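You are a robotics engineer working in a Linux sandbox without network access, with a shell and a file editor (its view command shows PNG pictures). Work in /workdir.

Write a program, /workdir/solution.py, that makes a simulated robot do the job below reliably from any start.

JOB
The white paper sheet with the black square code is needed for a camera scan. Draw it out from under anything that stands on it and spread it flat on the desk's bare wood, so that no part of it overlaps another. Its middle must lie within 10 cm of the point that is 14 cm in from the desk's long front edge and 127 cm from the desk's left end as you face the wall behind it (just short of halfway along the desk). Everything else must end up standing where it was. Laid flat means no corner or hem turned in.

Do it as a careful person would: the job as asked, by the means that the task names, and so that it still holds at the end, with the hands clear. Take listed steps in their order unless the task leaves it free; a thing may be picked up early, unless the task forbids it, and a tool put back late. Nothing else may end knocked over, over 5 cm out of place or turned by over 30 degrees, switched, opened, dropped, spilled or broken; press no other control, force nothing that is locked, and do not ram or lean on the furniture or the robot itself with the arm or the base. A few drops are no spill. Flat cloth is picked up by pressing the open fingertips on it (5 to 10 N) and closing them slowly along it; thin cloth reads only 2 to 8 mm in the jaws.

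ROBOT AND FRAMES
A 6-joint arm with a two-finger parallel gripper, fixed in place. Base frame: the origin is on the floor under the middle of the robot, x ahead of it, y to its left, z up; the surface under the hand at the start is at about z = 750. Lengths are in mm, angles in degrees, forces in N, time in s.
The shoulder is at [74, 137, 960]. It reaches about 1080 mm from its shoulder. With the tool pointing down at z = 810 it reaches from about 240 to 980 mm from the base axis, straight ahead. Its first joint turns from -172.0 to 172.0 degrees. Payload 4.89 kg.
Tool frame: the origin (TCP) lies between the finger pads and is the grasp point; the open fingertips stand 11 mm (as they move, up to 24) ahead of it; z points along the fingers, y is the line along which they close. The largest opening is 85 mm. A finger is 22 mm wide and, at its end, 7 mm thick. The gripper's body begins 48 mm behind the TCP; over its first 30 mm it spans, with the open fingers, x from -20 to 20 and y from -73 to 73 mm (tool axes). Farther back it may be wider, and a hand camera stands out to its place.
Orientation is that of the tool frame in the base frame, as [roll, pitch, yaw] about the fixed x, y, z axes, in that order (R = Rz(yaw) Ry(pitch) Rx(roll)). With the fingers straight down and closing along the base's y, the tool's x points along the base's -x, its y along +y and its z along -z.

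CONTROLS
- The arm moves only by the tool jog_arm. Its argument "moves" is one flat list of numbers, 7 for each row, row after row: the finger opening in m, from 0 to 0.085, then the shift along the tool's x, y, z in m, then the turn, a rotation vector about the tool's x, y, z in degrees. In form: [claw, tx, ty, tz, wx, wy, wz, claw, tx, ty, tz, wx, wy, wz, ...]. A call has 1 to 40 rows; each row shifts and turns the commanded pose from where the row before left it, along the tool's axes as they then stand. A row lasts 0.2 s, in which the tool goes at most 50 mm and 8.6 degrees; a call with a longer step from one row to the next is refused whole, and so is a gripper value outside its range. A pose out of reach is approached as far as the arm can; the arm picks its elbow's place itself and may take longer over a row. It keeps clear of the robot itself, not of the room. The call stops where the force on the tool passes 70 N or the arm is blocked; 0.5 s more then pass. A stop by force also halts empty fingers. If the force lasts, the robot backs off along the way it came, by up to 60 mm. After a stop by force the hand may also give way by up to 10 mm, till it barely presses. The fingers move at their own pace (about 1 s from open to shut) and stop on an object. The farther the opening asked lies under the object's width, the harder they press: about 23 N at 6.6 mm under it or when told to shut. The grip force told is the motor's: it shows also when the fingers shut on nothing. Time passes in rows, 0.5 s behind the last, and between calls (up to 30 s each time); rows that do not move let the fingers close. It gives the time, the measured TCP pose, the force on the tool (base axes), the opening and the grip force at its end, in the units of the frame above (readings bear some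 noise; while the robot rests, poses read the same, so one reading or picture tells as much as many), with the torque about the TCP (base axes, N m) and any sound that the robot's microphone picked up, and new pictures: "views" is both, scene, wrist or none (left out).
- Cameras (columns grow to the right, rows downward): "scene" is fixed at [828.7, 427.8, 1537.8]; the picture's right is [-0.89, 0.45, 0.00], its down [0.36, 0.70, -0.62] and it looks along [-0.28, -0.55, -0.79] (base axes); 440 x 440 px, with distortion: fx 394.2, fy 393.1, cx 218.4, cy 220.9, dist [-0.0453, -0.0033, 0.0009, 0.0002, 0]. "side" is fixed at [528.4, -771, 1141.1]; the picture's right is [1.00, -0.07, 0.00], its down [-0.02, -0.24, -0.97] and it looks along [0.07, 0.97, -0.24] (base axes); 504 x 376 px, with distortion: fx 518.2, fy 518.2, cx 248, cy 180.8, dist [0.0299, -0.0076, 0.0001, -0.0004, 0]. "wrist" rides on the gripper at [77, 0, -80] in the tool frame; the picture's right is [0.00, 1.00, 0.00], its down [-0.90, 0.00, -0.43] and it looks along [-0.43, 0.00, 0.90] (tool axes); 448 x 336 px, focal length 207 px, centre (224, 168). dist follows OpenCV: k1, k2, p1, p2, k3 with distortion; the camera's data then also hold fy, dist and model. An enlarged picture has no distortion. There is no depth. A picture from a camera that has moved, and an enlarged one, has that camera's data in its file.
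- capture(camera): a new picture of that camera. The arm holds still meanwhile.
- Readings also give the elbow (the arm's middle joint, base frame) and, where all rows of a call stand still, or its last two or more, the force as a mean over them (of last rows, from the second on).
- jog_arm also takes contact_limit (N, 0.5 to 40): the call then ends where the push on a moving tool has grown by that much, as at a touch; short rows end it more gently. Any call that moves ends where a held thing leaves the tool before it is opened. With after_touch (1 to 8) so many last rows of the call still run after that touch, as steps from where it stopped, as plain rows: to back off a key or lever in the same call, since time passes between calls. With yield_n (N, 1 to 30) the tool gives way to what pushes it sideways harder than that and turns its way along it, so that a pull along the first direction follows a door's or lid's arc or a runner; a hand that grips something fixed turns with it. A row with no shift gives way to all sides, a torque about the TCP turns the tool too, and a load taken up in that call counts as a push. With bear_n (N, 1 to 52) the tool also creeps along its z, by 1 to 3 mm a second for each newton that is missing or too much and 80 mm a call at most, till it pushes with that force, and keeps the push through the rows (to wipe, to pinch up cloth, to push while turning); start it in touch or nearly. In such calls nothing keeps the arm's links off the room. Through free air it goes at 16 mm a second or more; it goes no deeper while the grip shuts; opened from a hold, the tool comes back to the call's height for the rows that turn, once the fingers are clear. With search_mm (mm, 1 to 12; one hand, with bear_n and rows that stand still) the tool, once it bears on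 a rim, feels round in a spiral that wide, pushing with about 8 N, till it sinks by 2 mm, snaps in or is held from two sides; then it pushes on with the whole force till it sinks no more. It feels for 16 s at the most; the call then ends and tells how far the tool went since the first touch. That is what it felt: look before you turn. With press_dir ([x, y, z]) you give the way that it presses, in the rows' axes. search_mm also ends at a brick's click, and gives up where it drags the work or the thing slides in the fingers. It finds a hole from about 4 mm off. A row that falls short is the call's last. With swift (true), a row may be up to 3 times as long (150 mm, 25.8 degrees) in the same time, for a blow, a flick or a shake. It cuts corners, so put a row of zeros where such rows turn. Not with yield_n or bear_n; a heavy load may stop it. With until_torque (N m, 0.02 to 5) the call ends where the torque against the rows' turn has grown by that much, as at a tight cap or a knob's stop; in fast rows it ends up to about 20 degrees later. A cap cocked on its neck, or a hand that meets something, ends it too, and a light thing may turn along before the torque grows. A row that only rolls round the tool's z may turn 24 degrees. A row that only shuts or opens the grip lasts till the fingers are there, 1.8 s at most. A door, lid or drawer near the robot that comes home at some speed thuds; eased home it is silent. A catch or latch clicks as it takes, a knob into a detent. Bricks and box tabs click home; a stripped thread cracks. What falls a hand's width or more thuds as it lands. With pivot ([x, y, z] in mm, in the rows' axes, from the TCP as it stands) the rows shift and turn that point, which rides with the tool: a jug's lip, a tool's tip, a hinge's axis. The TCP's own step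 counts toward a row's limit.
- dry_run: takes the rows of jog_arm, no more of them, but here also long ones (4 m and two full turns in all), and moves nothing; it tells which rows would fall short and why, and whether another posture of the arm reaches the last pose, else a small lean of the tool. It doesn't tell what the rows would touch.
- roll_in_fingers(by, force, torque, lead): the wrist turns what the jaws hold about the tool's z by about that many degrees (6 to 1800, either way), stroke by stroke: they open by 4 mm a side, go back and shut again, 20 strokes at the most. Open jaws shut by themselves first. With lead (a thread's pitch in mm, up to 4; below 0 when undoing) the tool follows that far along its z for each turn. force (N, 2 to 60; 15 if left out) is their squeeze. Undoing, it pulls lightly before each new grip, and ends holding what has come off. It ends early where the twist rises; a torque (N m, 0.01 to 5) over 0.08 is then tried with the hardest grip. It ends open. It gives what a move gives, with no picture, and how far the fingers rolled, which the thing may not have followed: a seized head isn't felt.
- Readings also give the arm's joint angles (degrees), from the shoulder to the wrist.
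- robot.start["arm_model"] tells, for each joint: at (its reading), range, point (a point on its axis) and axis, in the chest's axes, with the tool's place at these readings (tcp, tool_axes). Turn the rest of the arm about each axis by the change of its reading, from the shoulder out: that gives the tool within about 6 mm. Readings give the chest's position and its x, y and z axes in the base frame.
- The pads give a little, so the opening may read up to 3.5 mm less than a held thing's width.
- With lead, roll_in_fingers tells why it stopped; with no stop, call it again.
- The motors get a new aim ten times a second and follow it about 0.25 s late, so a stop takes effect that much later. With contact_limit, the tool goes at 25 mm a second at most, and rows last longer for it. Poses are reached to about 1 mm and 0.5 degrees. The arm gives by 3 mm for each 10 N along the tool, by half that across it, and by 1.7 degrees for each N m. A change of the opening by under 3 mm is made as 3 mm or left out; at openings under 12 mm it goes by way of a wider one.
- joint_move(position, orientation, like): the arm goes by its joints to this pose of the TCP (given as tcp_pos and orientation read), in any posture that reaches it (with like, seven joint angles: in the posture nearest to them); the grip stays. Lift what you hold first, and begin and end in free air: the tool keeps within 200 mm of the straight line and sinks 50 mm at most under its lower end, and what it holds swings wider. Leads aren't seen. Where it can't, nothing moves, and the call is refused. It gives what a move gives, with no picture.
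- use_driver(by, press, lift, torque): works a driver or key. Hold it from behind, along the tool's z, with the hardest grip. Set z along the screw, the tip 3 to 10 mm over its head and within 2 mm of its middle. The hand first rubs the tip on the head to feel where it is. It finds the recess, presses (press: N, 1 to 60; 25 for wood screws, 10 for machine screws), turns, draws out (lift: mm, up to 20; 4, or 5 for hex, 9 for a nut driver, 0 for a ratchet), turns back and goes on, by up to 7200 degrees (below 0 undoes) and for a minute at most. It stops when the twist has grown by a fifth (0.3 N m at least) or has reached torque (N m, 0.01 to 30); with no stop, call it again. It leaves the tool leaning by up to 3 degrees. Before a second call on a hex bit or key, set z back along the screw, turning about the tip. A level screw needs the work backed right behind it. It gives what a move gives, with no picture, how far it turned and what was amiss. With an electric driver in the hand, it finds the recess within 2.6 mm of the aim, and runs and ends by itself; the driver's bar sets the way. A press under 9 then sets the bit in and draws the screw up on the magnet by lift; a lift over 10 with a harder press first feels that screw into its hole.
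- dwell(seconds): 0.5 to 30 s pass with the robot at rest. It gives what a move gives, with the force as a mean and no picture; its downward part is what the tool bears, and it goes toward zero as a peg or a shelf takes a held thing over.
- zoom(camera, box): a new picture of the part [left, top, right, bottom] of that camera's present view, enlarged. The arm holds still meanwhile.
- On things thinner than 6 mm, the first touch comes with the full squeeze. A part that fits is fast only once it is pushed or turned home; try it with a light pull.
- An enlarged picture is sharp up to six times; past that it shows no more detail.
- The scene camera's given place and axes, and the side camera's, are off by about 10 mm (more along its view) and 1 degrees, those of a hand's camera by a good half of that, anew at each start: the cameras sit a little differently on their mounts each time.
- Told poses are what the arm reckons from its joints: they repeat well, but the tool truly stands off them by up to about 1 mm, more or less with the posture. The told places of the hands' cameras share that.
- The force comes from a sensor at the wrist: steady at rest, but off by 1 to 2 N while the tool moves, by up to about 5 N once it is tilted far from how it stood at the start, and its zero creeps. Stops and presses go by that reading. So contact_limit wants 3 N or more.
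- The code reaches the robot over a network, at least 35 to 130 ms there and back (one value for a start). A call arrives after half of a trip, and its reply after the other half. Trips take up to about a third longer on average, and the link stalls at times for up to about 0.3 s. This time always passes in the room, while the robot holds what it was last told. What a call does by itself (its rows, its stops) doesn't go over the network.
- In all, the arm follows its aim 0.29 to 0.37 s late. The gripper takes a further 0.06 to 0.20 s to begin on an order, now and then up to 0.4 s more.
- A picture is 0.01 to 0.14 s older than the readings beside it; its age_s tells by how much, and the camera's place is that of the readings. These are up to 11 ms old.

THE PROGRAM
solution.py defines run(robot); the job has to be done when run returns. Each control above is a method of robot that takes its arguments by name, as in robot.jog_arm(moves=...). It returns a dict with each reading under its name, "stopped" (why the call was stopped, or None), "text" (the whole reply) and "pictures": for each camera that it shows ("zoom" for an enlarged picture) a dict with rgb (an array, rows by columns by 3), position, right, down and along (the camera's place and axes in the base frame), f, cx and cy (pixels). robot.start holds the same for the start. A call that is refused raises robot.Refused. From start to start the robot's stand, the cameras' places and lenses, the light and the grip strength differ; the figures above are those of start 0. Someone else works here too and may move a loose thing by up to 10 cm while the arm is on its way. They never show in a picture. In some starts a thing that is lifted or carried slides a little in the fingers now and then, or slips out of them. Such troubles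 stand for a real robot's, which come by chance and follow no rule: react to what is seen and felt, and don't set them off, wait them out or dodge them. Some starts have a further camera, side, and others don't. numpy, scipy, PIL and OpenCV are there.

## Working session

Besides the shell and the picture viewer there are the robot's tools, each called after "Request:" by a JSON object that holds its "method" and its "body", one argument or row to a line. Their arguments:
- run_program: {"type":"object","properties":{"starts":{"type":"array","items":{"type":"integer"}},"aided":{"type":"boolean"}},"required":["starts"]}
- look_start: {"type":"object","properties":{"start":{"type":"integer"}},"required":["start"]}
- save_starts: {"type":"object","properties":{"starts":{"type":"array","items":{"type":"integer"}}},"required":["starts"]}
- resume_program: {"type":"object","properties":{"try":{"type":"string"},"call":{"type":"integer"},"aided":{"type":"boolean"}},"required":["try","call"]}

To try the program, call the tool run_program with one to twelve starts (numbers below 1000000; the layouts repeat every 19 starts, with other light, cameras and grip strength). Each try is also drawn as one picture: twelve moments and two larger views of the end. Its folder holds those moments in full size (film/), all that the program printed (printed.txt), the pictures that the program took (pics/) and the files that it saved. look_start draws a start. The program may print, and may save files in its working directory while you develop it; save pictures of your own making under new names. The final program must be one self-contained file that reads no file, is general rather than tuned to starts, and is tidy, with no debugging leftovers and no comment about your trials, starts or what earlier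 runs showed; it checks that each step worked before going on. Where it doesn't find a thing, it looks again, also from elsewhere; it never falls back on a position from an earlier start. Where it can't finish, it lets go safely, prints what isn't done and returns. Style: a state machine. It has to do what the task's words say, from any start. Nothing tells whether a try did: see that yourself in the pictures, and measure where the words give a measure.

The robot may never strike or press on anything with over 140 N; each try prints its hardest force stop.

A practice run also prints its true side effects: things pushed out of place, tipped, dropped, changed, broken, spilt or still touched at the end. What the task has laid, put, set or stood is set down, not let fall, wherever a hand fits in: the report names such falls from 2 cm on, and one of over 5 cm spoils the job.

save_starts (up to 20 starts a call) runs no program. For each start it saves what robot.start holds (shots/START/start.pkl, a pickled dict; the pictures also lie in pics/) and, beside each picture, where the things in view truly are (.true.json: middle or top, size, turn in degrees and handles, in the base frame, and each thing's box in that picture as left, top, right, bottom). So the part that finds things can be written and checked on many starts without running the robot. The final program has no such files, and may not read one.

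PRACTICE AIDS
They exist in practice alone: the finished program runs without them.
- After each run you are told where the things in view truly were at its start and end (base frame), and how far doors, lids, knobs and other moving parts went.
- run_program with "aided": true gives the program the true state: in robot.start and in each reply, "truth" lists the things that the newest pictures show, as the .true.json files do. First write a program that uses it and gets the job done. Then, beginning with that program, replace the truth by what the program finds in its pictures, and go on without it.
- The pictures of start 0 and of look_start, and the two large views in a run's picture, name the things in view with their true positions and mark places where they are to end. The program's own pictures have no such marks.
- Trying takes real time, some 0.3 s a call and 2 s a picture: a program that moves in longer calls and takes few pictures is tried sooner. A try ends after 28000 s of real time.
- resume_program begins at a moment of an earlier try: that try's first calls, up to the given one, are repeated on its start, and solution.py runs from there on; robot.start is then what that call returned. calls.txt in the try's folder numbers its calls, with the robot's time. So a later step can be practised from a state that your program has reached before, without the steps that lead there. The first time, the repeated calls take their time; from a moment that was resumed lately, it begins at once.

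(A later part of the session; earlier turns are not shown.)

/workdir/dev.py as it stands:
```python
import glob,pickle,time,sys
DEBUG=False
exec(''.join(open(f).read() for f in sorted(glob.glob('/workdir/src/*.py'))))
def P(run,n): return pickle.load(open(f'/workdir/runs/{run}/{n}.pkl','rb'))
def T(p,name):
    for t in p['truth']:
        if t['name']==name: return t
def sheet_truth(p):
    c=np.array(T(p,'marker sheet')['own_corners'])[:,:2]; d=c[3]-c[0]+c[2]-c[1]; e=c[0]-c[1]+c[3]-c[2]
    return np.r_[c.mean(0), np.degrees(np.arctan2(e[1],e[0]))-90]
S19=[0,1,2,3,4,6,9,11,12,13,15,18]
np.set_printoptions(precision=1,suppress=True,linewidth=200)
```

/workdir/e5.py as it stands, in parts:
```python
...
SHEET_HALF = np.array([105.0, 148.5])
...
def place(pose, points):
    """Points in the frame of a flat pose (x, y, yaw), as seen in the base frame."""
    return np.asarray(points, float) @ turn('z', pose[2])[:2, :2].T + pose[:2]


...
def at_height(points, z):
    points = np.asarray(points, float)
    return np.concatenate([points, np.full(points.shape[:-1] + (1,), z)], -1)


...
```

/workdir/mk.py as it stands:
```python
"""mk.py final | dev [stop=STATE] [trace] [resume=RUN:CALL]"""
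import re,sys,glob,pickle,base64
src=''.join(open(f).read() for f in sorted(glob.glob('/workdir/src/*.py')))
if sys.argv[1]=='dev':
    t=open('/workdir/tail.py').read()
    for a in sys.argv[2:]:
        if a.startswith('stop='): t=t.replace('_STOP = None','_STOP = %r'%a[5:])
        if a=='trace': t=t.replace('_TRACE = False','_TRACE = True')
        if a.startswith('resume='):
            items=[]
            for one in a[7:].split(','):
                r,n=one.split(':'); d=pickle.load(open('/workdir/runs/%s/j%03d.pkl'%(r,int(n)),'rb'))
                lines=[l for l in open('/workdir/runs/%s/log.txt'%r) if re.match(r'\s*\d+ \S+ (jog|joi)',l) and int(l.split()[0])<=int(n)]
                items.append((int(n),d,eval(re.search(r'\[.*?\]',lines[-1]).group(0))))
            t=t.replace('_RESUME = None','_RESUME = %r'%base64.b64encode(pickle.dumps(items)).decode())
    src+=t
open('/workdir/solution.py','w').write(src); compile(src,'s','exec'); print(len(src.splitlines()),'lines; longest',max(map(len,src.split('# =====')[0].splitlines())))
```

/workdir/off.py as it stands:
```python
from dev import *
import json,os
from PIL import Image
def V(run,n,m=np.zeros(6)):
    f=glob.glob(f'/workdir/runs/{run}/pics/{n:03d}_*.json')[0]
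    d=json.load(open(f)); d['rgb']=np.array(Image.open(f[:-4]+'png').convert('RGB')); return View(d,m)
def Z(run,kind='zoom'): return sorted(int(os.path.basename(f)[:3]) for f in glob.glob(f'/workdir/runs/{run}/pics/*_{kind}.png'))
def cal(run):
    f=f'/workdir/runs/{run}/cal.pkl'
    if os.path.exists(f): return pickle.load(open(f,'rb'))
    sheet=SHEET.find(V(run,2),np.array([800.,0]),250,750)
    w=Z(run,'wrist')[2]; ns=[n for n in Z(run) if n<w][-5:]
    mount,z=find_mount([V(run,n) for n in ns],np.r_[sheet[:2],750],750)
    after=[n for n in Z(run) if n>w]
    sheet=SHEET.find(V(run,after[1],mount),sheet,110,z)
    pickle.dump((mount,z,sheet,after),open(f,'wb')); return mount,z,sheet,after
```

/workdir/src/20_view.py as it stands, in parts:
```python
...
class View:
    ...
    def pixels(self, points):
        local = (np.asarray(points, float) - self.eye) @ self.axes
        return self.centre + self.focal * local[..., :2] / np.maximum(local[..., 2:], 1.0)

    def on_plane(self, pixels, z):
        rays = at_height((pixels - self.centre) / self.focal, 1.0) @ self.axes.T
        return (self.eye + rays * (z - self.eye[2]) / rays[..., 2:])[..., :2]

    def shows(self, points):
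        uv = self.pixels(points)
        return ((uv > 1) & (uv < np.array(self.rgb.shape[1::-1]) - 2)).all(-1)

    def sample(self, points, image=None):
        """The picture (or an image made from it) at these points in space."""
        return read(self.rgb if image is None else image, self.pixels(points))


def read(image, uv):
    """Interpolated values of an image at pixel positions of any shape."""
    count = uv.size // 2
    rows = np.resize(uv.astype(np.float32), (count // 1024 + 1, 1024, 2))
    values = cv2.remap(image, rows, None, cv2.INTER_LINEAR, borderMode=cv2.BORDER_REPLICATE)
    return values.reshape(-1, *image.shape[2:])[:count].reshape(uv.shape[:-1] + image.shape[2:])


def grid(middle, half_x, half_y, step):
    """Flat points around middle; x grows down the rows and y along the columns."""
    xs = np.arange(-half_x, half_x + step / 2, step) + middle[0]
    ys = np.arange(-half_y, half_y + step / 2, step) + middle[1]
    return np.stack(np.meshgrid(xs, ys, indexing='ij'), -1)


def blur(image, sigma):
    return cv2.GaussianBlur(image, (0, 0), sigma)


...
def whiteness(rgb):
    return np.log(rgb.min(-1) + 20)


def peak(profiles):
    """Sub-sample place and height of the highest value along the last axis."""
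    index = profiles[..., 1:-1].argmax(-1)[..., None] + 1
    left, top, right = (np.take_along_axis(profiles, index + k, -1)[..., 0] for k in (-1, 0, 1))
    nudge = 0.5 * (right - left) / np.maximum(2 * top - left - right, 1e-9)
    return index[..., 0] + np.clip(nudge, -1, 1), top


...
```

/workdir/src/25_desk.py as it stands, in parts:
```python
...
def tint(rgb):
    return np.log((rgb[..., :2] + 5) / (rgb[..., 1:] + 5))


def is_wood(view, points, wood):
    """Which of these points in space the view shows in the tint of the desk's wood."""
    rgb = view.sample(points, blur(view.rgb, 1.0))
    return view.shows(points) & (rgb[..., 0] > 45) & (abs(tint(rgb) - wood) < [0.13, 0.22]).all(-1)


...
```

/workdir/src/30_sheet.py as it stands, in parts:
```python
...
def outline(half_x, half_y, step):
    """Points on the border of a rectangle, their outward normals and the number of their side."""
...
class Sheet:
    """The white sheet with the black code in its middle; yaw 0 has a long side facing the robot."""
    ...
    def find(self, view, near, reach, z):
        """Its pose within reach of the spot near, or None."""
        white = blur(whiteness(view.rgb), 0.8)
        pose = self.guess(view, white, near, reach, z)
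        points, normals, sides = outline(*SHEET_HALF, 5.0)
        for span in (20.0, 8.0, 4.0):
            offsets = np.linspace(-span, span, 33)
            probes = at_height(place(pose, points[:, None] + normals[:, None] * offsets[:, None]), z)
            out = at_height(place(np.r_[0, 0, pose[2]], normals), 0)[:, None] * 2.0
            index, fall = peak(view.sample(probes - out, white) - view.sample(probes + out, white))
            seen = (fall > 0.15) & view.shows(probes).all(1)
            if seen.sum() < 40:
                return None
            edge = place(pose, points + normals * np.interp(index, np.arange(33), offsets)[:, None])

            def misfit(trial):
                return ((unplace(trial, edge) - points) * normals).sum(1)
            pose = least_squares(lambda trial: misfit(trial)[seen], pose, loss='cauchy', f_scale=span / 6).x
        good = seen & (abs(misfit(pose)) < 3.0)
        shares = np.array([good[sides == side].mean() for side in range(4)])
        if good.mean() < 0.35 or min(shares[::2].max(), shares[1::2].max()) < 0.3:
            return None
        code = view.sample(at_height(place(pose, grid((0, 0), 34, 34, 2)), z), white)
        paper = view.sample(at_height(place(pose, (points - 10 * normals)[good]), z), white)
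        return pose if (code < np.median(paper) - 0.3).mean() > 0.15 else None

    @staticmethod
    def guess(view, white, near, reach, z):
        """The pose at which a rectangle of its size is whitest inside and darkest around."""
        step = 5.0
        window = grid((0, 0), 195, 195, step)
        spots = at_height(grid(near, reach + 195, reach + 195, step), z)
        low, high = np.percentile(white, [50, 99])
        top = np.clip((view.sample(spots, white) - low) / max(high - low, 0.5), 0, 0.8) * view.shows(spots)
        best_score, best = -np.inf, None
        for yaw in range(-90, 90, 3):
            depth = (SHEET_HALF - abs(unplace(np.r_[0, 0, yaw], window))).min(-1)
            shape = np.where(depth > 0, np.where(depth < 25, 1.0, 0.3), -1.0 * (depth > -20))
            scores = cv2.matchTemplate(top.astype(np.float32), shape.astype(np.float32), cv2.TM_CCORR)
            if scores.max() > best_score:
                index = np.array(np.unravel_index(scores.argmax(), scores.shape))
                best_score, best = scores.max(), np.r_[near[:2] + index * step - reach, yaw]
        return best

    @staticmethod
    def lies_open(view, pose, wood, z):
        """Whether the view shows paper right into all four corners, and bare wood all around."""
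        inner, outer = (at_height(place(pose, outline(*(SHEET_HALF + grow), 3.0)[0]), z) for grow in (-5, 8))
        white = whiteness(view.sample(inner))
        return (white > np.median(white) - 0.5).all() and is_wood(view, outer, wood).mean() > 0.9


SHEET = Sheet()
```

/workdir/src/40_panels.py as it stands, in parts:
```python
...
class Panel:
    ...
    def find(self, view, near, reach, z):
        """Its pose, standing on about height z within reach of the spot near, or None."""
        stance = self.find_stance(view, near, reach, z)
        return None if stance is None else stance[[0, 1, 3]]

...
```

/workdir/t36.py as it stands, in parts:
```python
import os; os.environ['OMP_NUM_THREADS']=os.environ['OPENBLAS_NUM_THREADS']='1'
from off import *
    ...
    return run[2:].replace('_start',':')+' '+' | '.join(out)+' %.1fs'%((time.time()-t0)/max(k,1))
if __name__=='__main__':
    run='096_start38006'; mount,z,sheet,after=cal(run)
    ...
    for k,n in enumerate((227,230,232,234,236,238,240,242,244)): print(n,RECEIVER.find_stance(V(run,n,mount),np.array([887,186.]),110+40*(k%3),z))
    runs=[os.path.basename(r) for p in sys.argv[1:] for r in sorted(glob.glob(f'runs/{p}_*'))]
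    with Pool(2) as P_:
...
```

View /workdir/pics/w.png

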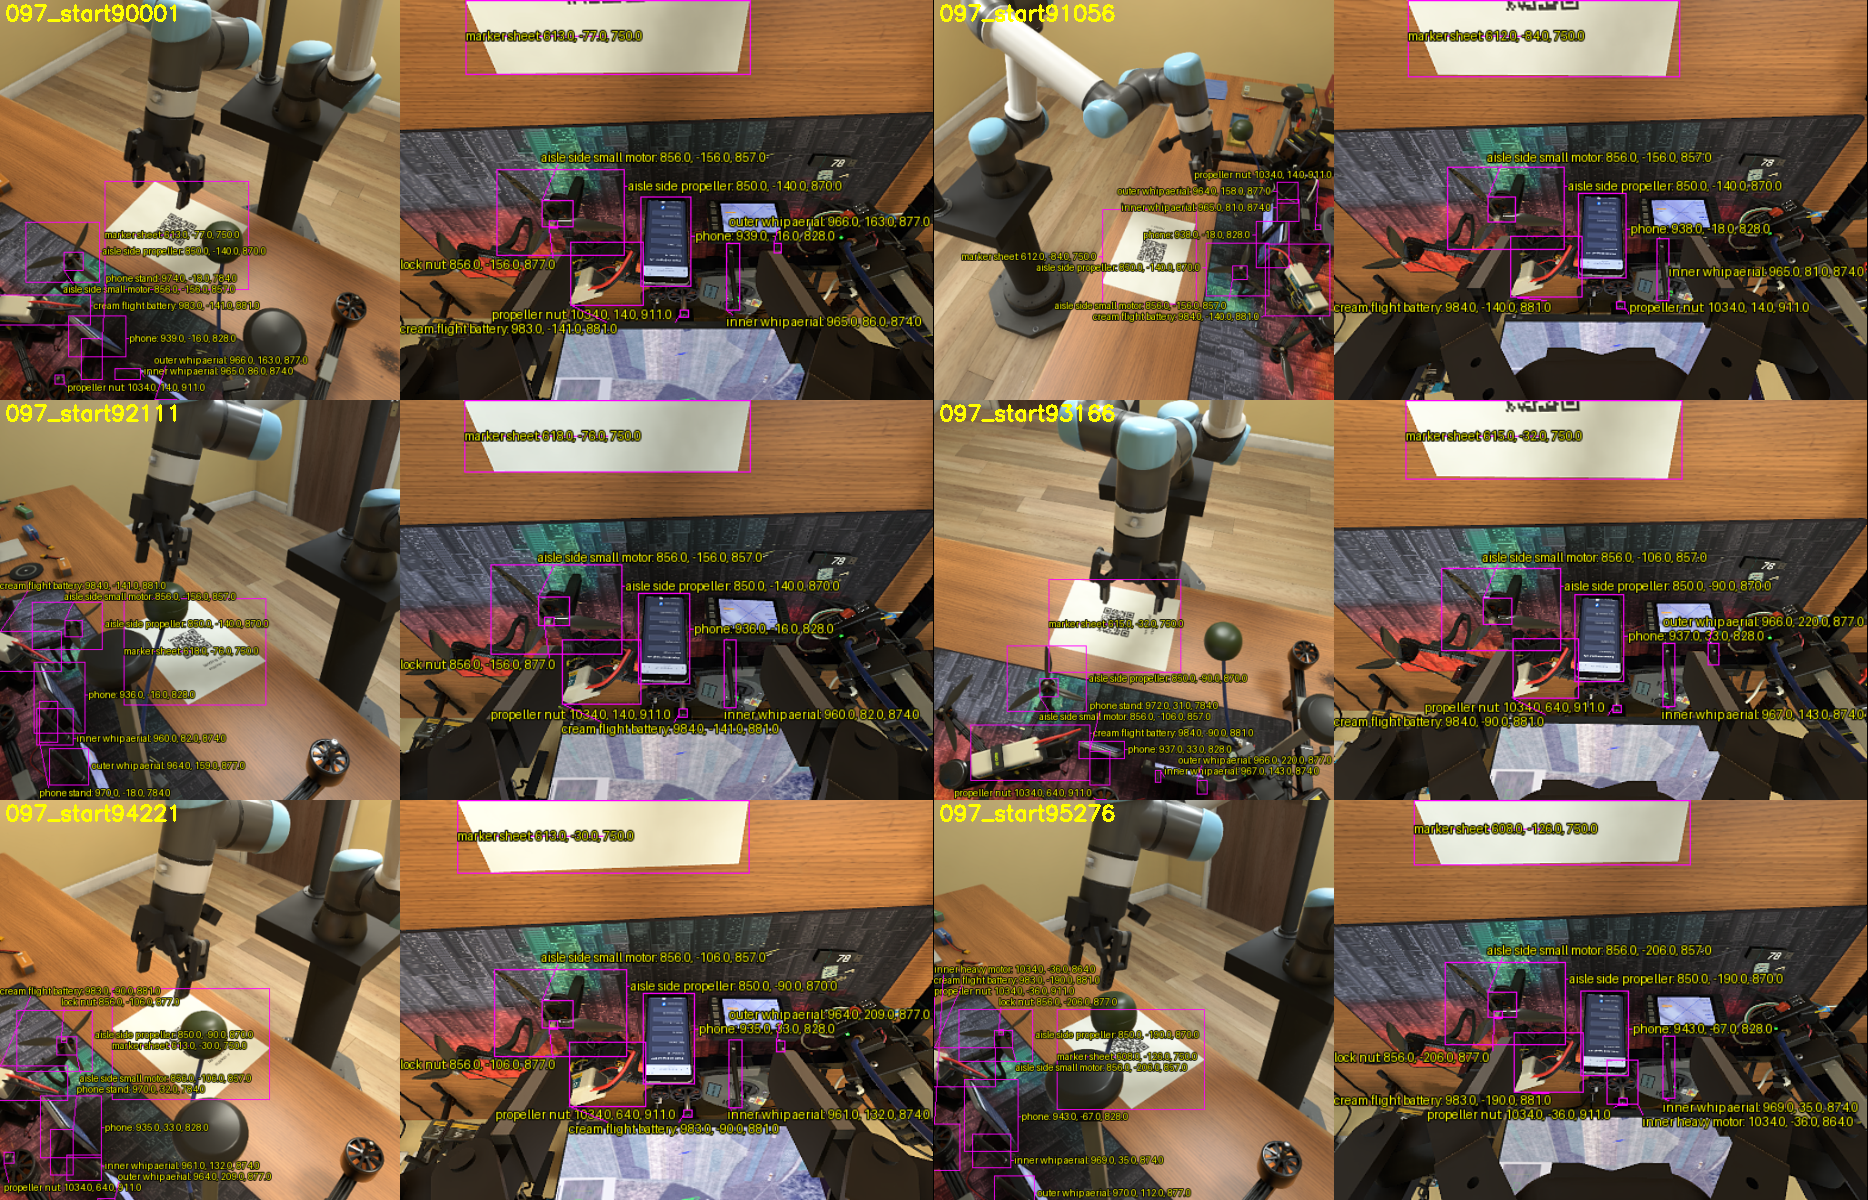

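```bash
cd /workdir && python mk.py dev >/dev/null; python mk.py final; cat > t37.py <<'E'
from off import *
run='097_start95276'; mount,z,sheet,after=cal(run)
print(mount,z)
n0=[n for n in Z(run,'wrist')][2]
view=V(run,n0,mount)
ahead=np.r_[sheet[:2]+[-250,-50],z]
wood=np.median(tint(view.sample(at_height(grid(ahead,40,120,4),z))),axis=(0,1)); print(wood)
ims=[]
for a,b in ((273,275),(285,287),(296,298),(308,310),(320,322),(331,333)):
    pose=SHEET.find(V(run,a,mount),np.array([608,-126.]),150,z-3)
    v=V(run,b,mount)
    inner,outer=(at_height(place(pose,outline(*(SHEET_HALF+g),3.0)[0]),z-3) for g in (-5,8))
    w=whiteness(v.sample(inner)); ok=is_wood(v,outer,wood)
    t=tint(v.sample(outer,blur(v.rgb,1.0)))-wood
    print(a,pose.round(1),(w-np.median(w)).min().round(2),ok.mean().round(2),np.percentile(t,[2,50,98],axis=0).round(2).tolist(), v.shows(outer).mean())
    im=cv2.resize(v.rgb.astype(np.uint8),None,fx=1.4,fy=1.4)
    for p,o in zip(v.pixels(outer),ok):
        if not o: cv2.circle(im,tuple(int(x) for x in p*1.4),2,(255,0,255),-1)
    for p,o in zip(v.pixels(inner),w>np.median(w)-0.5):
        if not o: cv2.circle(im,tuple(int(x) for x in p*1.4),2,(0,0,255),-1)
    ims.append(im)
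Image.fromarray(np.vstack([np.hstack(ims[:3]),np.hstack(ims[3:])])).save('pics/w.png')
E
python t37.py
```

```text
1288 lines; longest 113
[ -1.5   4.4 -15.4  -0.6  -0.2   0.3] 754.1312476420703
[0.4 0.5]
273 [ 609.6 -128.9   -0.1] -0.26 0.53 [[-0.21, -0.31], [-0.04, -0.03], [0.0, 0.03]] 1.0
285 [ 610.7 -128.4    0.3] -0.26 0.58 [[-0.19, -0.29], [-0.04, -0.03], [0.01, 0.04]] 1.0
296 [ 611.2 -128.5    0.3] -0.26 0.64 [[-0.17, -0.26], [-0.04, -0.03], [0.01, 0.04]] 1.0
308 [ 610.4 -127.6    0.2] -0.25 0.59 [[-0.17, -0.27], [-0.04, -0.03], [0.0, 0.04]] 1.0
320 [ 609.7 -122.     0.4] -0.25 0.74 [[-0.16, -0.25], [-0.04, -0.04], [0.01, 0.03]] 1.0
331 [ 610.4 -128.2    0.5] -0.26 0.67 [[-0.18, -0.27], [-0.04, -0.04], [0.01, 0.03]] 1.0
```

View /workdir/pics/w.png

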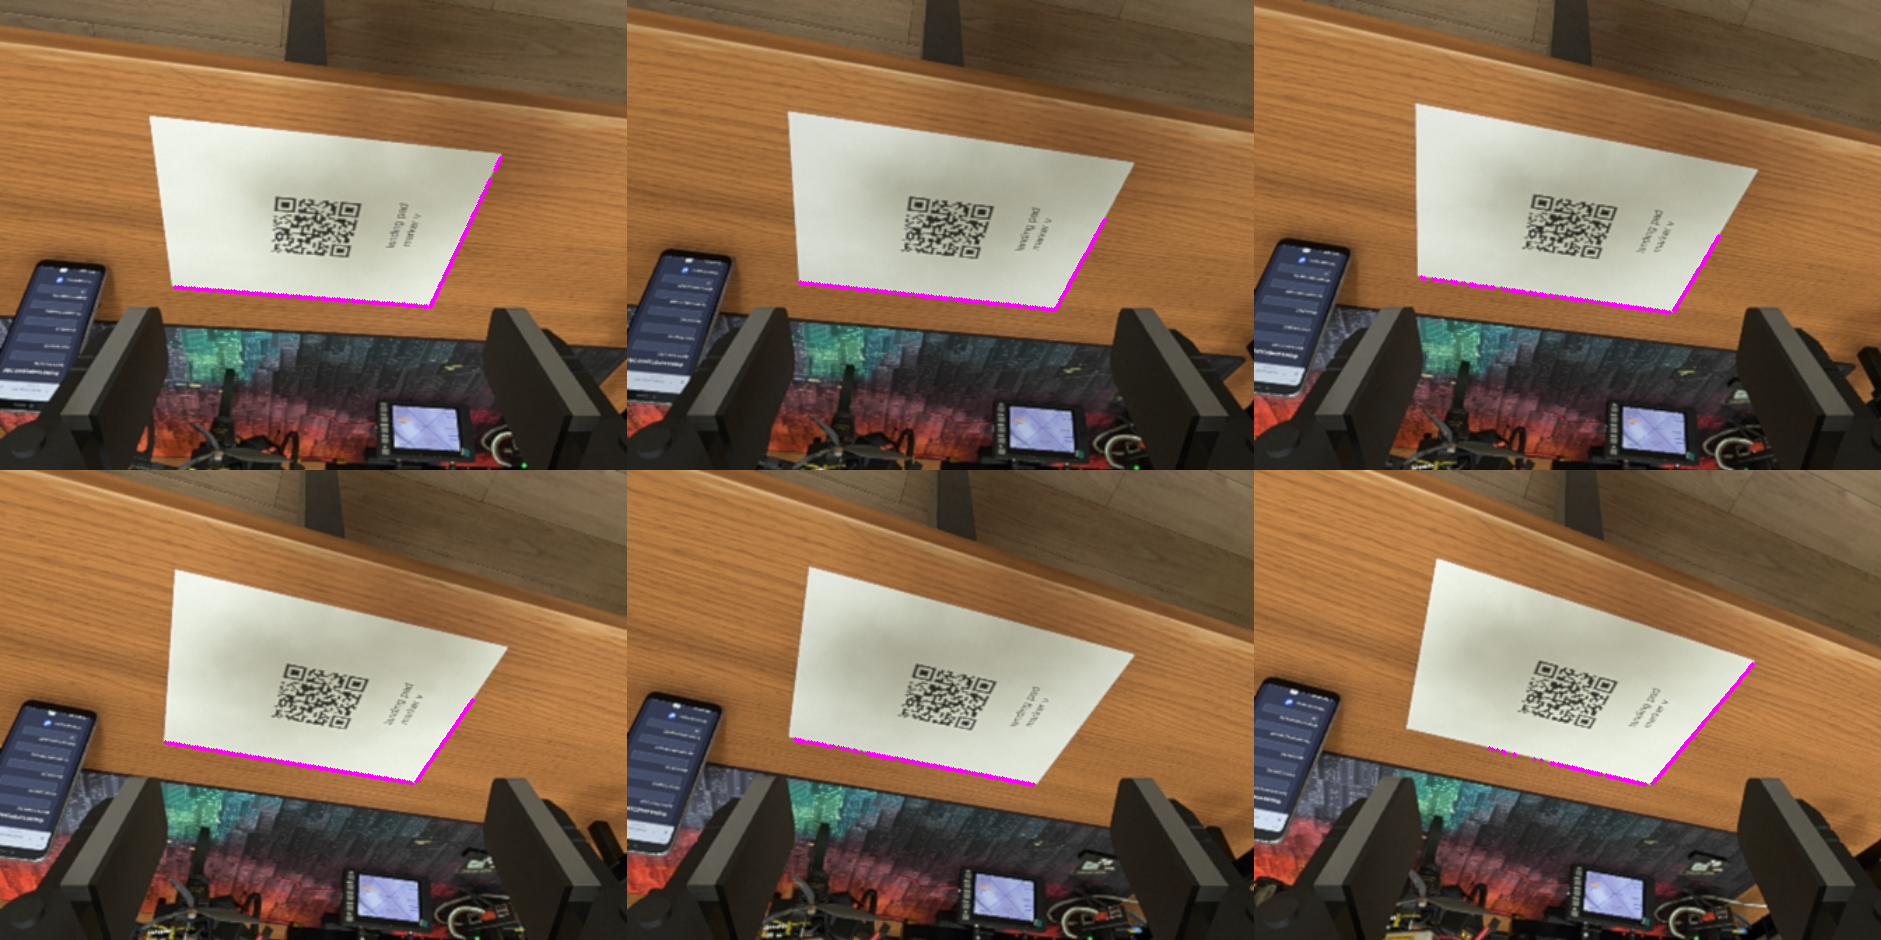

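```bash
cd /workdir && sed -n 70,130p src/20_view.py; cat > t38.py <<'E'
import os; os.environ['OMP_NUM_THREADS']=os.environ['OPENBLAS_NUM_THREADS']='1'
from off import *
from multiprocessing import Pool
cv2.setNumThreads(1)
def size(view,pose,z):
    white=blur(whiteness(view.rgb),0.8)
    points,normals,sides=outline(*SHEET_HALF,5.0)
    offsets=np.linspace(-14,14,57)
    probes=at_height(place(pose,points[:,None]+normals[:,None]*offsets[:,None]),z)
    out=at_height(place(np.r_[0,0,pose[2]],normals),0)[:,None]*2.0
    index,fall=peak(view.sample(probes-out,white)-view.sample(probes+out,white))
    o=np.interp(index,np.arange(57),offsets)
    m=[np.median(o[sides==s]) for s in range(4)]
    return np.round([m[0]+m[2],m[1]+m[3]],1)
def one(run):
    mount,z,sheet,after=cal(run); res=None
    for n in after[::-1]:
        v=V(run,n,mount)
        if abs(v.focal[0]/207-1.6)>0.03: continue
        near=v.on_plane(np.array([[223.5,167.5]]),z)[0]
        if near[0]>660: continue
        p=SHEET.find(v,near,100,z-3)
        if p is not None: res=(p.round(1),size(v,p,z-3)); break
    return f'{run} mount {mount.round(1)} z {z:.1f} home {sheet.round(1)} end {res}'
if __name__=='__main__':
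    runs=[os.path.basename(r) for p in sys.argv[1:] for r in sorted(glob.glob(f'runs/{p}_*'))]
    with Pool(2) as P_:
        for l in P_.imap(one,runs): print(l,flush=True)
E
time python t38.py 097 096 095 093
```

```text
# ------------------------------------------------------------------ camera calibration

def match_ground(views, middle, z, reach):
    """Pixel pairs that show the same spot of the mat or the sheet in two of the views."""
    half = 10
    spots = at_height(grid(middle, 140 + reach, 210 + reach, 1.0), z)
    tops, usable = [], []
    for view in views:
        rgb = view.sample(spots)
        wood = (redness(blur(rgb, 2)) > 0.25) & (rgb[..., 1] > 1.2 * rgb[..., 2])
        tops.append(blur(np.log(rgb.mean(-1) + 30), 1.0))
        usable.append(cv2.erode((view.shows(spots) & ~wood).astype(np.uint8), np.ones((2 * half + 1,) * 2)))
    matches = []
    for a, b in zip(*np.triu_indices(len(views), 1)):
        mask = usable[a] & usable[b]
        edge = half + reach
        mask[:edge], mask[-edge:], mask[:, :edge], mask[:, -edge:] = 0, 0, 0, 0
        corners = cv2.goodFeaturesToTrack(tops[a], 250, 0.003, 9, mask=mask, blockSize=7)
        here, there = [], []
        for c, r in [] if corners is None else corners[:, 0].astype(int):
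            scores = cv2.matchTemplate(tops[b][r - edge:r + edge + 1, c - edge:c + edge + 1],
                                       tops[a][r - half:r + half + 1, c - half:c + half + 1],
                                       cv2.TM_CCOEFF_NORMED)
            row, column = np.unravel_index(scores.argmax(), scores.shape)
            if scores[row, column] > 0.85 and 0 < min(row, column) and max(row, column) < 2 * reach:
                here.append(spots[r, c])
                there.append(spots[r, c] + [peak(scores[:, column])[0] - reach, peak(scores[row])[0] - reach, 0])
        if here:
            matches.append((views[a], views[a].pixels(here), views[b], views[b].pixels(there)))
    return matches


def find_mount(views, middle, z):
    """The camera's mounting error and the mat's height that make every two of the views agree, or None."""
    def misfits(values):
        for view in views:
            view.remount(values)
        return [a.on_plane(here, values[6]) - b.on_plane(there, values[6]) for a, here, b, there in matches]

    values = np.r_[np.zeros(6), z]
    for view in views:
        view.remount(values)
    for reach, scale in ((64, 16.0), (32, 6.0), (16, 2.0), (8, 1.0), (4, 0.5)):
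        matches = match_ground(views, middle, values[6], reach)
        if len(matches) < len(views) * (len(views) - 1) / 2:
            return None
        values = least_squares(lambda v: np.r_[np.concatenate(misfits(v)).ravel(), v[:3] / 10, v[3:6]],
                               values, loss='cauchy', f_scale=scale).x
        close = [np.linalg.norm(misfit, axis=1) < 1.5 for misfit in misfits(values)]
    if any(pair.sum() < 12 or pair.mean() < 0.5 for pair in close):
        return None
    return values[:6], values[6]


097_start90001 mount [ 0.9  0.4 -0.1  0.4  0.1  0.2] z 752.9 home [915.4  13.5 -22.4] end (array([613.3, -76. ,   0.5]), array([1.5, 2. ]))
097_start91056 mount [ -0.    4.4 -15.7   0.    0.1   0.1] z 753.1 home [914.8  11.  -22.7] end (array([610.6, -85.7,  -0.3]), array([2.3, 2. ]))
097_start92111 mount [ 0.   3.6  9.6  0.2  0.4 -0. ] z 751.8 home [914.7  12.7 -22.5] end (array([616.3, -75.1,   0.4]), array([1. , 0.8]))
097_start93166 mount [-0.9 -2.  -8.8 -0.  -0.1 -0.6] z 753.3 home [916.9  62.6 -22.6] end (array([614.9, -31.6,   0.3]), array([1.3, 0.8]))
097_start94221 mount [-1.5  0.7 11.3 -0.2  0.2  1. ] z 752.6 home [916.2  63.5 -22.6] end (array([613. , -29.6,   0.9]), array([1.4, 1.4]))
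097_start95276 mount [ -1.5   4.4 -15.4  -0.6  -0.2   0.3] z 754.1 home [915.  -38.5 -22.9] end (array([ 610.1, -128.3,    0.5]), array([5.6, 6.8]))
096_start38006 mount [ 4.2 -9.  -9.4  0.3  0.   0.5] z 752.5 home [916.6  62.5 -22.5] end None
096_start47500 mount [ 0.9  0.4  4.5 -0.4 -0.4 -0.6] z 752.9 home [917.7  61.3 -22.6] end (array([616.5, -33.7,  -0.8]), array([1.4, 2. ]))
096_start57003 mount [-6.8  0.3 -4.6  0.2  0.2 -0.2] z 753.1 home [915.9  62.2 -22.8] end None
096_start66509 mount [-5.2 -3.6 -2.1  1.  -0.1 -0.6] z 752.5 home [915.9  61.4 -22.4] end (array([617.6, -28.8,   0.8]), array([3.6, 2.9]))
096_start76012 mount [ 3.1  0.   3.6  0.  -0.1  0.4] z 753.1 home [917.6  62.1 -22.6] end (array([615. , -27.4,   0.1]), array([-0.5, -1.4]))
096_start85517 mount [ 5.7  1.  10.8 -0.4 -0.1  0.1] z 752.4 home [916.9  13.6 -22.5] end (array([614.7, -78.6,   0.2]), array([1. , 0.7]))
095_start26331 mount [ 4.6 -1.1  1.4  0.2  0.4  0.1] z 754.4 home [914.4  12.9 -22.6] end (array([613.6, -79.2,  -0.5]), array([2.8, 3.6]))
095_start27386 mount [-1.   0.2 -9.7 -0.2  0.3  0. ] z 752.8 home [916.8 -38.4 -22.5] end (array([ 612. , -130.6,    0.1]), array([1.7, 1.1]))
095_start28442 mount [ 1.9  0.   5.9 -0.3 -0.9  0.2] z 753.3 home [915.6  13.  -22.7] end (array([614. , -81.1,  -0.2]), array([-0.2, -0.6]))
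095_start30496 mount [ 5.8  3.9  1.4 -0.1 -0.5 -0.5] z 752.3 home [914.7 -37.3 -22.5] end (array([ 611.7, -122.9,   -0.1]), array([2. , 2.7]))
095_start31551 mount [-0.7 -7.8  0.2 -0.4 -0.1  0.5] z 753.1 home [917.5  12.3 -22.5] end (array([614.9, -83.5,  -0.4]), array([ 0.1, -0.4]))
095_start32606 mount [-2.3 -3.2 10.3 -0.3 -0.4 -0.4] z 752.7 home [916.3  13.3 -22.5] end (array([615.3, -78.5,   0.6]), array([2.8, 2.5]))
093_start20001 mount [ 3.7  1.8 -6.6 -0.1 -0.4 -0.3] z 753.6 home [914.6 -36.5 -22.5] end (array([ 611.8, -127.2,   -0.1]), array([2. , 2.4]))
093_start21056 mount [-3.9 -1.9  7.3  0.  -0.8  0.1] z 751.9 home [916.9 -37.  -22.5] end (array([ 616.1, -125. ,    0.2]), array([1.3, 1.7]))
093_start22111 mount [-4.4 -1.  12.1 -0.3 -0.4 -0.4] z 752.8 home [917.2  13.3 -22.7] end (array([615.6, -77.2,  -0.3]), array([-0. ,  1.3]))
093_start23166 mount [-2.9 -4.2 -1.6 -0.1 -0.5 -0.3] z 752.8 home [914.2  12.9 -22.6] end (array([613.6, -79.8,  -0.2]), array([3. , 3.2]))
093_start24221 mount [-2.4 -1.9  6.9  0.5 -0.6 -0.2] z 753.0 home [914.7 -38.3 -22.6] end (array([ 613.6, -121.8,   -0.1]), array([1.1, 1.6]))
093_start25276 mount [ -1.2  -0.4 -18.5   0.4   0.6  -0.2] z 753.7 home [916.7  61.6 -22.6] end None
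real	0m9.716s
user	0m17.846s
sys	0m0.398s
```

```bash
cd /workdir && python - <<'E'
p='src/30_sheet.py'; s=open(p).read()
old=s[s.index("        for span in (20.0, 8.0, 4.0):"):s.index("            def misfit(trial):")]
new='''        for span in (20.0, 8.0, 4.0):
            offsets, seen = self.border(view, white, pose, span, z)
            if seen.sum() < 40:
                return None
            edge = place(pose, points + normals * offsets[:, None])

'''
s=s.replace(old,new)
s=s.replace('''    @staticmethod
    def guess(view''','''    @staticmethod
    def border(view, white, pose, span, z):
        """How far outside its outline the paper ends, within span, and where along it that end shows."""
        points, normals, _ = outline(*SHEET_HALF, 5.0)
        offsets = np.linspace(-span, span, 33)
        probes = at_height(place(pose, points[:, None] + normals[:, None] * offsets[:, None]), z)
        out = at_height(place(np.r_[0, 0, pose[2]], normals), 0)[:, None] * 2.0
        index, fall = peak(view.sample(probes - out, white) - view.sample(probes + out, white))
        return np.interp(index, np.arange(33), offsets), (fall > 0.15) & view.shows(probes).all(1)

    @staticmethod
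    def guess(view''')
old=s[s.index("    @staticmethod\n    def lies_open"):s.index("SHEET = Sheet()")]
new='''    def lies_open(self, view, pose, wood, z):
        """Whether the view shows paper right into all four corners, and bare wood all around."""
        offsets, _ = self.border(view, blur(whiteness(view.rgb), 0.8), pose, 8.0, z)
        half = SHEET_HALF + np.clip(np.median(offsets), -2, 5)   # glare and a scale error change its seen size
        inner, outer = (at_height(place(pose, outline(*(half + grow), 3.0)[0]), z) for grow in (-6, 10))
        white = whiteness(view.sample(inner))
        return (white > np.median(white) - 0.5).all() and is_wood(view, outer, wood).mean() > 0.9


'''
s=s.replace(old,new); open(p,'w').write(s)
E
python mk.py dev >/dev/null; python mk.py final; ls runs | grep -n 10496; cat > t39.py <<'E'
import os; os.environ['OMP_NUM_THREADS']=os.environ['OPENBLAS_NUM_THREADS']='1'
from off import *
from multiprocessing import Pool
cv2.setNumThreads(1)
def one(run):
    try: mount,z,sheet,after=cal(run)
    except Exception as e: return run+' nocal'
    view=V(run,Z(run,'wrist')[2],mount)
    wood=np.median(tint(view.sample(at_height(grid(sheet[:2]+[-250,-50],40,120,4),z))),axis=(0,1))
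    out=[]
    for n in after:
        v=V(run,n,mount)
        if abs(v.focal[0]/207-1.6)>0.03: continue
        near=v.on_plane(np.array([[223.5,167.5]]),z)[0]
        if near[0]>640: continue
        p=SHEET.find(v,near,100,z-3)
        if p is None: continue
        offs,_=SHEET.border(v,blur(whiteness(v.rgb),0.8),p,8.0,z-3); m=np.clip(np.median(offs),-2,5)
        r=[]
        for half,gs in ((SHEET_HALF,(-5,8)),(SHEET_HALF+m,(-6,10))):
            inner,outer=(at_height(place(p,outline(*(half+g),3.0)[0]),z-3) for g in gs)
            w=whiteness(v.sample(inner)); r.append('%.2f/%.2f'%((w-np.median(w)).min(),is_wood(v,outer,wood).mean()))
        out.append('%d m%.1f %s>%s %s'%(n,m,*r,'ok' if SHEET.lies_open(v,p,wood,z-3) else 'NO'))
    return run[1:].replace('_start',':')+' '+' | '.join(out[-3:])
if __name__=='__main__':
    runs=[os.path.basename(r) for p in sys.argv[1:] for r in sorted(glob.glob(f'runs/{p}_*'))]
    with Pool(2) as P_:
        for l in P_.imap(one,runs): print(l,flush=True)
E
time python t39.py 097 096 095 093 087
```

```text
1295 lines; longest 113
176:087_start10496
182:088_start10496
183:089_start10496
184:090_start10496
185:091_start10496
186:092_start10496
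193:094_start10496
97:90001 258 m0.8 -0.41/1.00>-0.40/1.00 ok | 308 m0.7 -0.37/1.00>-0.37/1.00 ok | 310 m0.8 -0.38/1.00>-0.37/1.00 ok
97:91056 298 m0.9 -0.26/1.00>-0.26/1.00 ok | 363 m0.8 -0.26/1.00>-0.26/1.00 ok | 365 m0.9 -0.26/1.00>-0.26/1.00 ok
97:92111 252 m0.5 -0.32/1.00>-0.32/1.00 ok | 303 m0.3 -0.34/1.00>-0.33/1.00 ok | 305 m0.4 -0.33/1.00>-0.34/1.00 ok
97:93166 294 m0.6 -0.31/1.00>-0.31/1.00 ok | 344 m0.5 -0.31/1.00>-0.31/1.00 ok | 346 m0.5 -0.32/1.00>-0.31/1.00 ok
97:94221 279 m0.6 -0.25/1.00>-0.25/1.00 ok | 366 m0.6 -0.25/1.00>-0.25/1.00 ok | 368 m0.6 -0.25/1.00>-0.25/1.00 ok
97:95276 322 m3.0 -0.25/0.96>-0.26/1.00 ok | 331 m2.7 -0.27/0.77>-0.27/1.00 ok | 333 m2.5 -0.26/0.60>-0.25/1.00 ok
96:38006 
96:47500 283 m0.6 -0.22/1.00>-0.22/1.00 ok | 333 m0.4 -0.21/1.00>-0.21/1.00 ok | 335 m0.6 -0.22/1.00>-0.21/1.00 ok
96:57003 
96:66509 286 m1.5 -0.25/1.00>-0.25/1.00 ok | 356 m1.3 -0.24/1.00>-0.25/1.00 ok | 358 m1.5 -0.25/1.00>-0.25/1.00 ok
96:76012 284 m-0.5 -0.26/1.00>-0.25/1.00 ok | 334 m-0.7 -0.25/1.00>-0.25/1.00 ok | 336 m-0.4 -0.26/1.00>-0.25/1.00 ok
96:85517 304 m0.3 -0.32/1.00>-0.31/1.00 ok | 354 m0.3 -0.31/1.00>-0.31/1.00 ok | 356 m0.4 -0.32/1.00>-0.32/1.00 ok
95:26331 259 m1.4 -0.25/1.00>-0.26/1.00 ok | 309 m1.2 -0.26/1.00>-0.26/1.00 ok | 311 m1.3 -0.26/1.00>-0.26/1.00 ok
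95:27386 264 m0.6 -0.19/1.00>-0.18/1.00 ok | 315 m0.6 -0.18/1.00>-0.19/1.00 ok | 317 m0.7 -0.18/1.00>-0.18/1.00 ok
95:28442 257 m-0.2 -0.28/1.00>-0.26/1.00 ok | 307 m-0.3 -0.27/1.00>-0.27/1.00 ok | 310 m-0.2 -0.26/1.00>-0.26/1.00 ok
95:30496 268 m0.9 -0.37/1.00>-0.37/1.00 ok | 318 m0.8 -0.37/1.00>-0.37/1.00 ok | 320 m1.0 -0.37/1.00>-0.36/1.00 ok
95:31551 255 m-0.2 -0.33/1.00>-0.32/1.00 ok | 306 m-0.2 -0.32/1.00>-0.32/1.00 ok | 308 m-0.1 -0.32/1.00>-0.32/1.00 ok
95:32606 252 m1.2 -0.33/1.00>-0.33/1.00 ok | 302 m1.1 -0.32/1.00>-0.32/1.00 ok | 305 m1.1 -0.32/1.00>-0.32/1.00 ok
93:20001 277 m1.2 -0.20/1.00>-0.20/1.00 ok | 347 m1.0 -0.19/1.00>-0.19/1.00 ok | 349 m1.1 -0.19/1.00>-0.19/1.00 ok
93:21056 266 m0.6 -0.22/1.00>-0.22/1.00 ok | 317 m0.4 -0.22/1.00>-0.22/1.00 ok | 319 m0.7 -0.24/1.00>-0.24/1.00 ok
93:22111 257 m0.2 -0.27/1.00>-0.26/1.00 ok | 307 m0.1 -0.27/1.00>-0.27/1.00 ok | 309 m0.1 -0.27/1.00>-0.27/1.00 ok
93:23166 283 m1.2 -0.27/1.00>-0.27/1.00 ok | 333 m1.2 -0.26/1.00>-0.25/1.00 ok | 335 m1.1 -0.25/1.00>-0.25/1.00 ok
93:24221 289 m0.6 -0.24/1.00>-0.23/1.00 ok | 339 m0.4 -0.24/1.00>-0.23/1.00 ok | 341 m0.6 -0.23/1.00>-0.23/1.00 ok
93:25276 
87:10496 334 m0.3 -1.29/1.00>-0.90/1.00 NO | 336 m0.3 -1.49/1.00>-1.09/1.00 NO | 338 m0.3 -1.15/1.00>-0.80/1.00 NO
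87:11551 286 m1.0 -0.15/1.00>-0.15/1.00 ok | 336 m0.8 -0.16/1.00>-0.16/1.00 ok | 338 m1.2 -0.10/1.00>-0.10/1.00 ok
87:12604 254 m-0.0 -0.25/1.00>-0.24/1.00 ok | 305 m-0.2 -0.27/1.00>-0.26/1.00 ok | 307 m-0.2 -0.27/1.00>-0.26/1.00 ok
87:13659 260 m0.7 -0.33/1.00>-0.33/1.00 ok | 373 m0.5 -0.35/1.00>-0.34/1.00 ok | 375 m0.8 -0.33/1.00>-0.34/1.00 ok
87:8388 279 m0.1 -0.30/1.00>-0.30/1.00 ok | 329 m-0.0 -0.31/1.00>-0.31/1.00 ok | 331 m0.2 -0.31/1.00>-0.30/1.00 ok
87:9443 265 m0.7 -0.24/1.00>-0.24/1.00 ok | 315 m0.4 -0.26/1.00>-0.26/1.00 ok | 318 m0.8 -0.25/1.00>-0.25/1.00 ok
real	0m11.173s
user	0m20.414s
sys	0m0.510s
```

```bash
cd /workdir && sed -i 's/for grow in (-6, 10))/for grow in (-5, 10))/; s/(white > np.median(white) - 0.5).all()/(white > np.median(white) - 0.6).all()/' src/30_sheet.py && python mk.py dev >/dev/null; python t39.py 097 096 095 093 087 | grep -c ' ok'; python t39.py 097 096 095 093 087 | grep NO; python mk.py final; cp -r src old/src_098; python -m pyflakes solution.py 2>/dev/null; python -c "import solution; print('imports')"
```

```text
26
87:10496 334 m0.3 -1.29/1.00>-0.90/1.00 NO | 336 m0.3 -1.49/1.00>-1.09/1.00 NO | 338 m0.3 -1.15/1.00>-0.80/1.00 NO
1295 lines; longest 113
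imports
```

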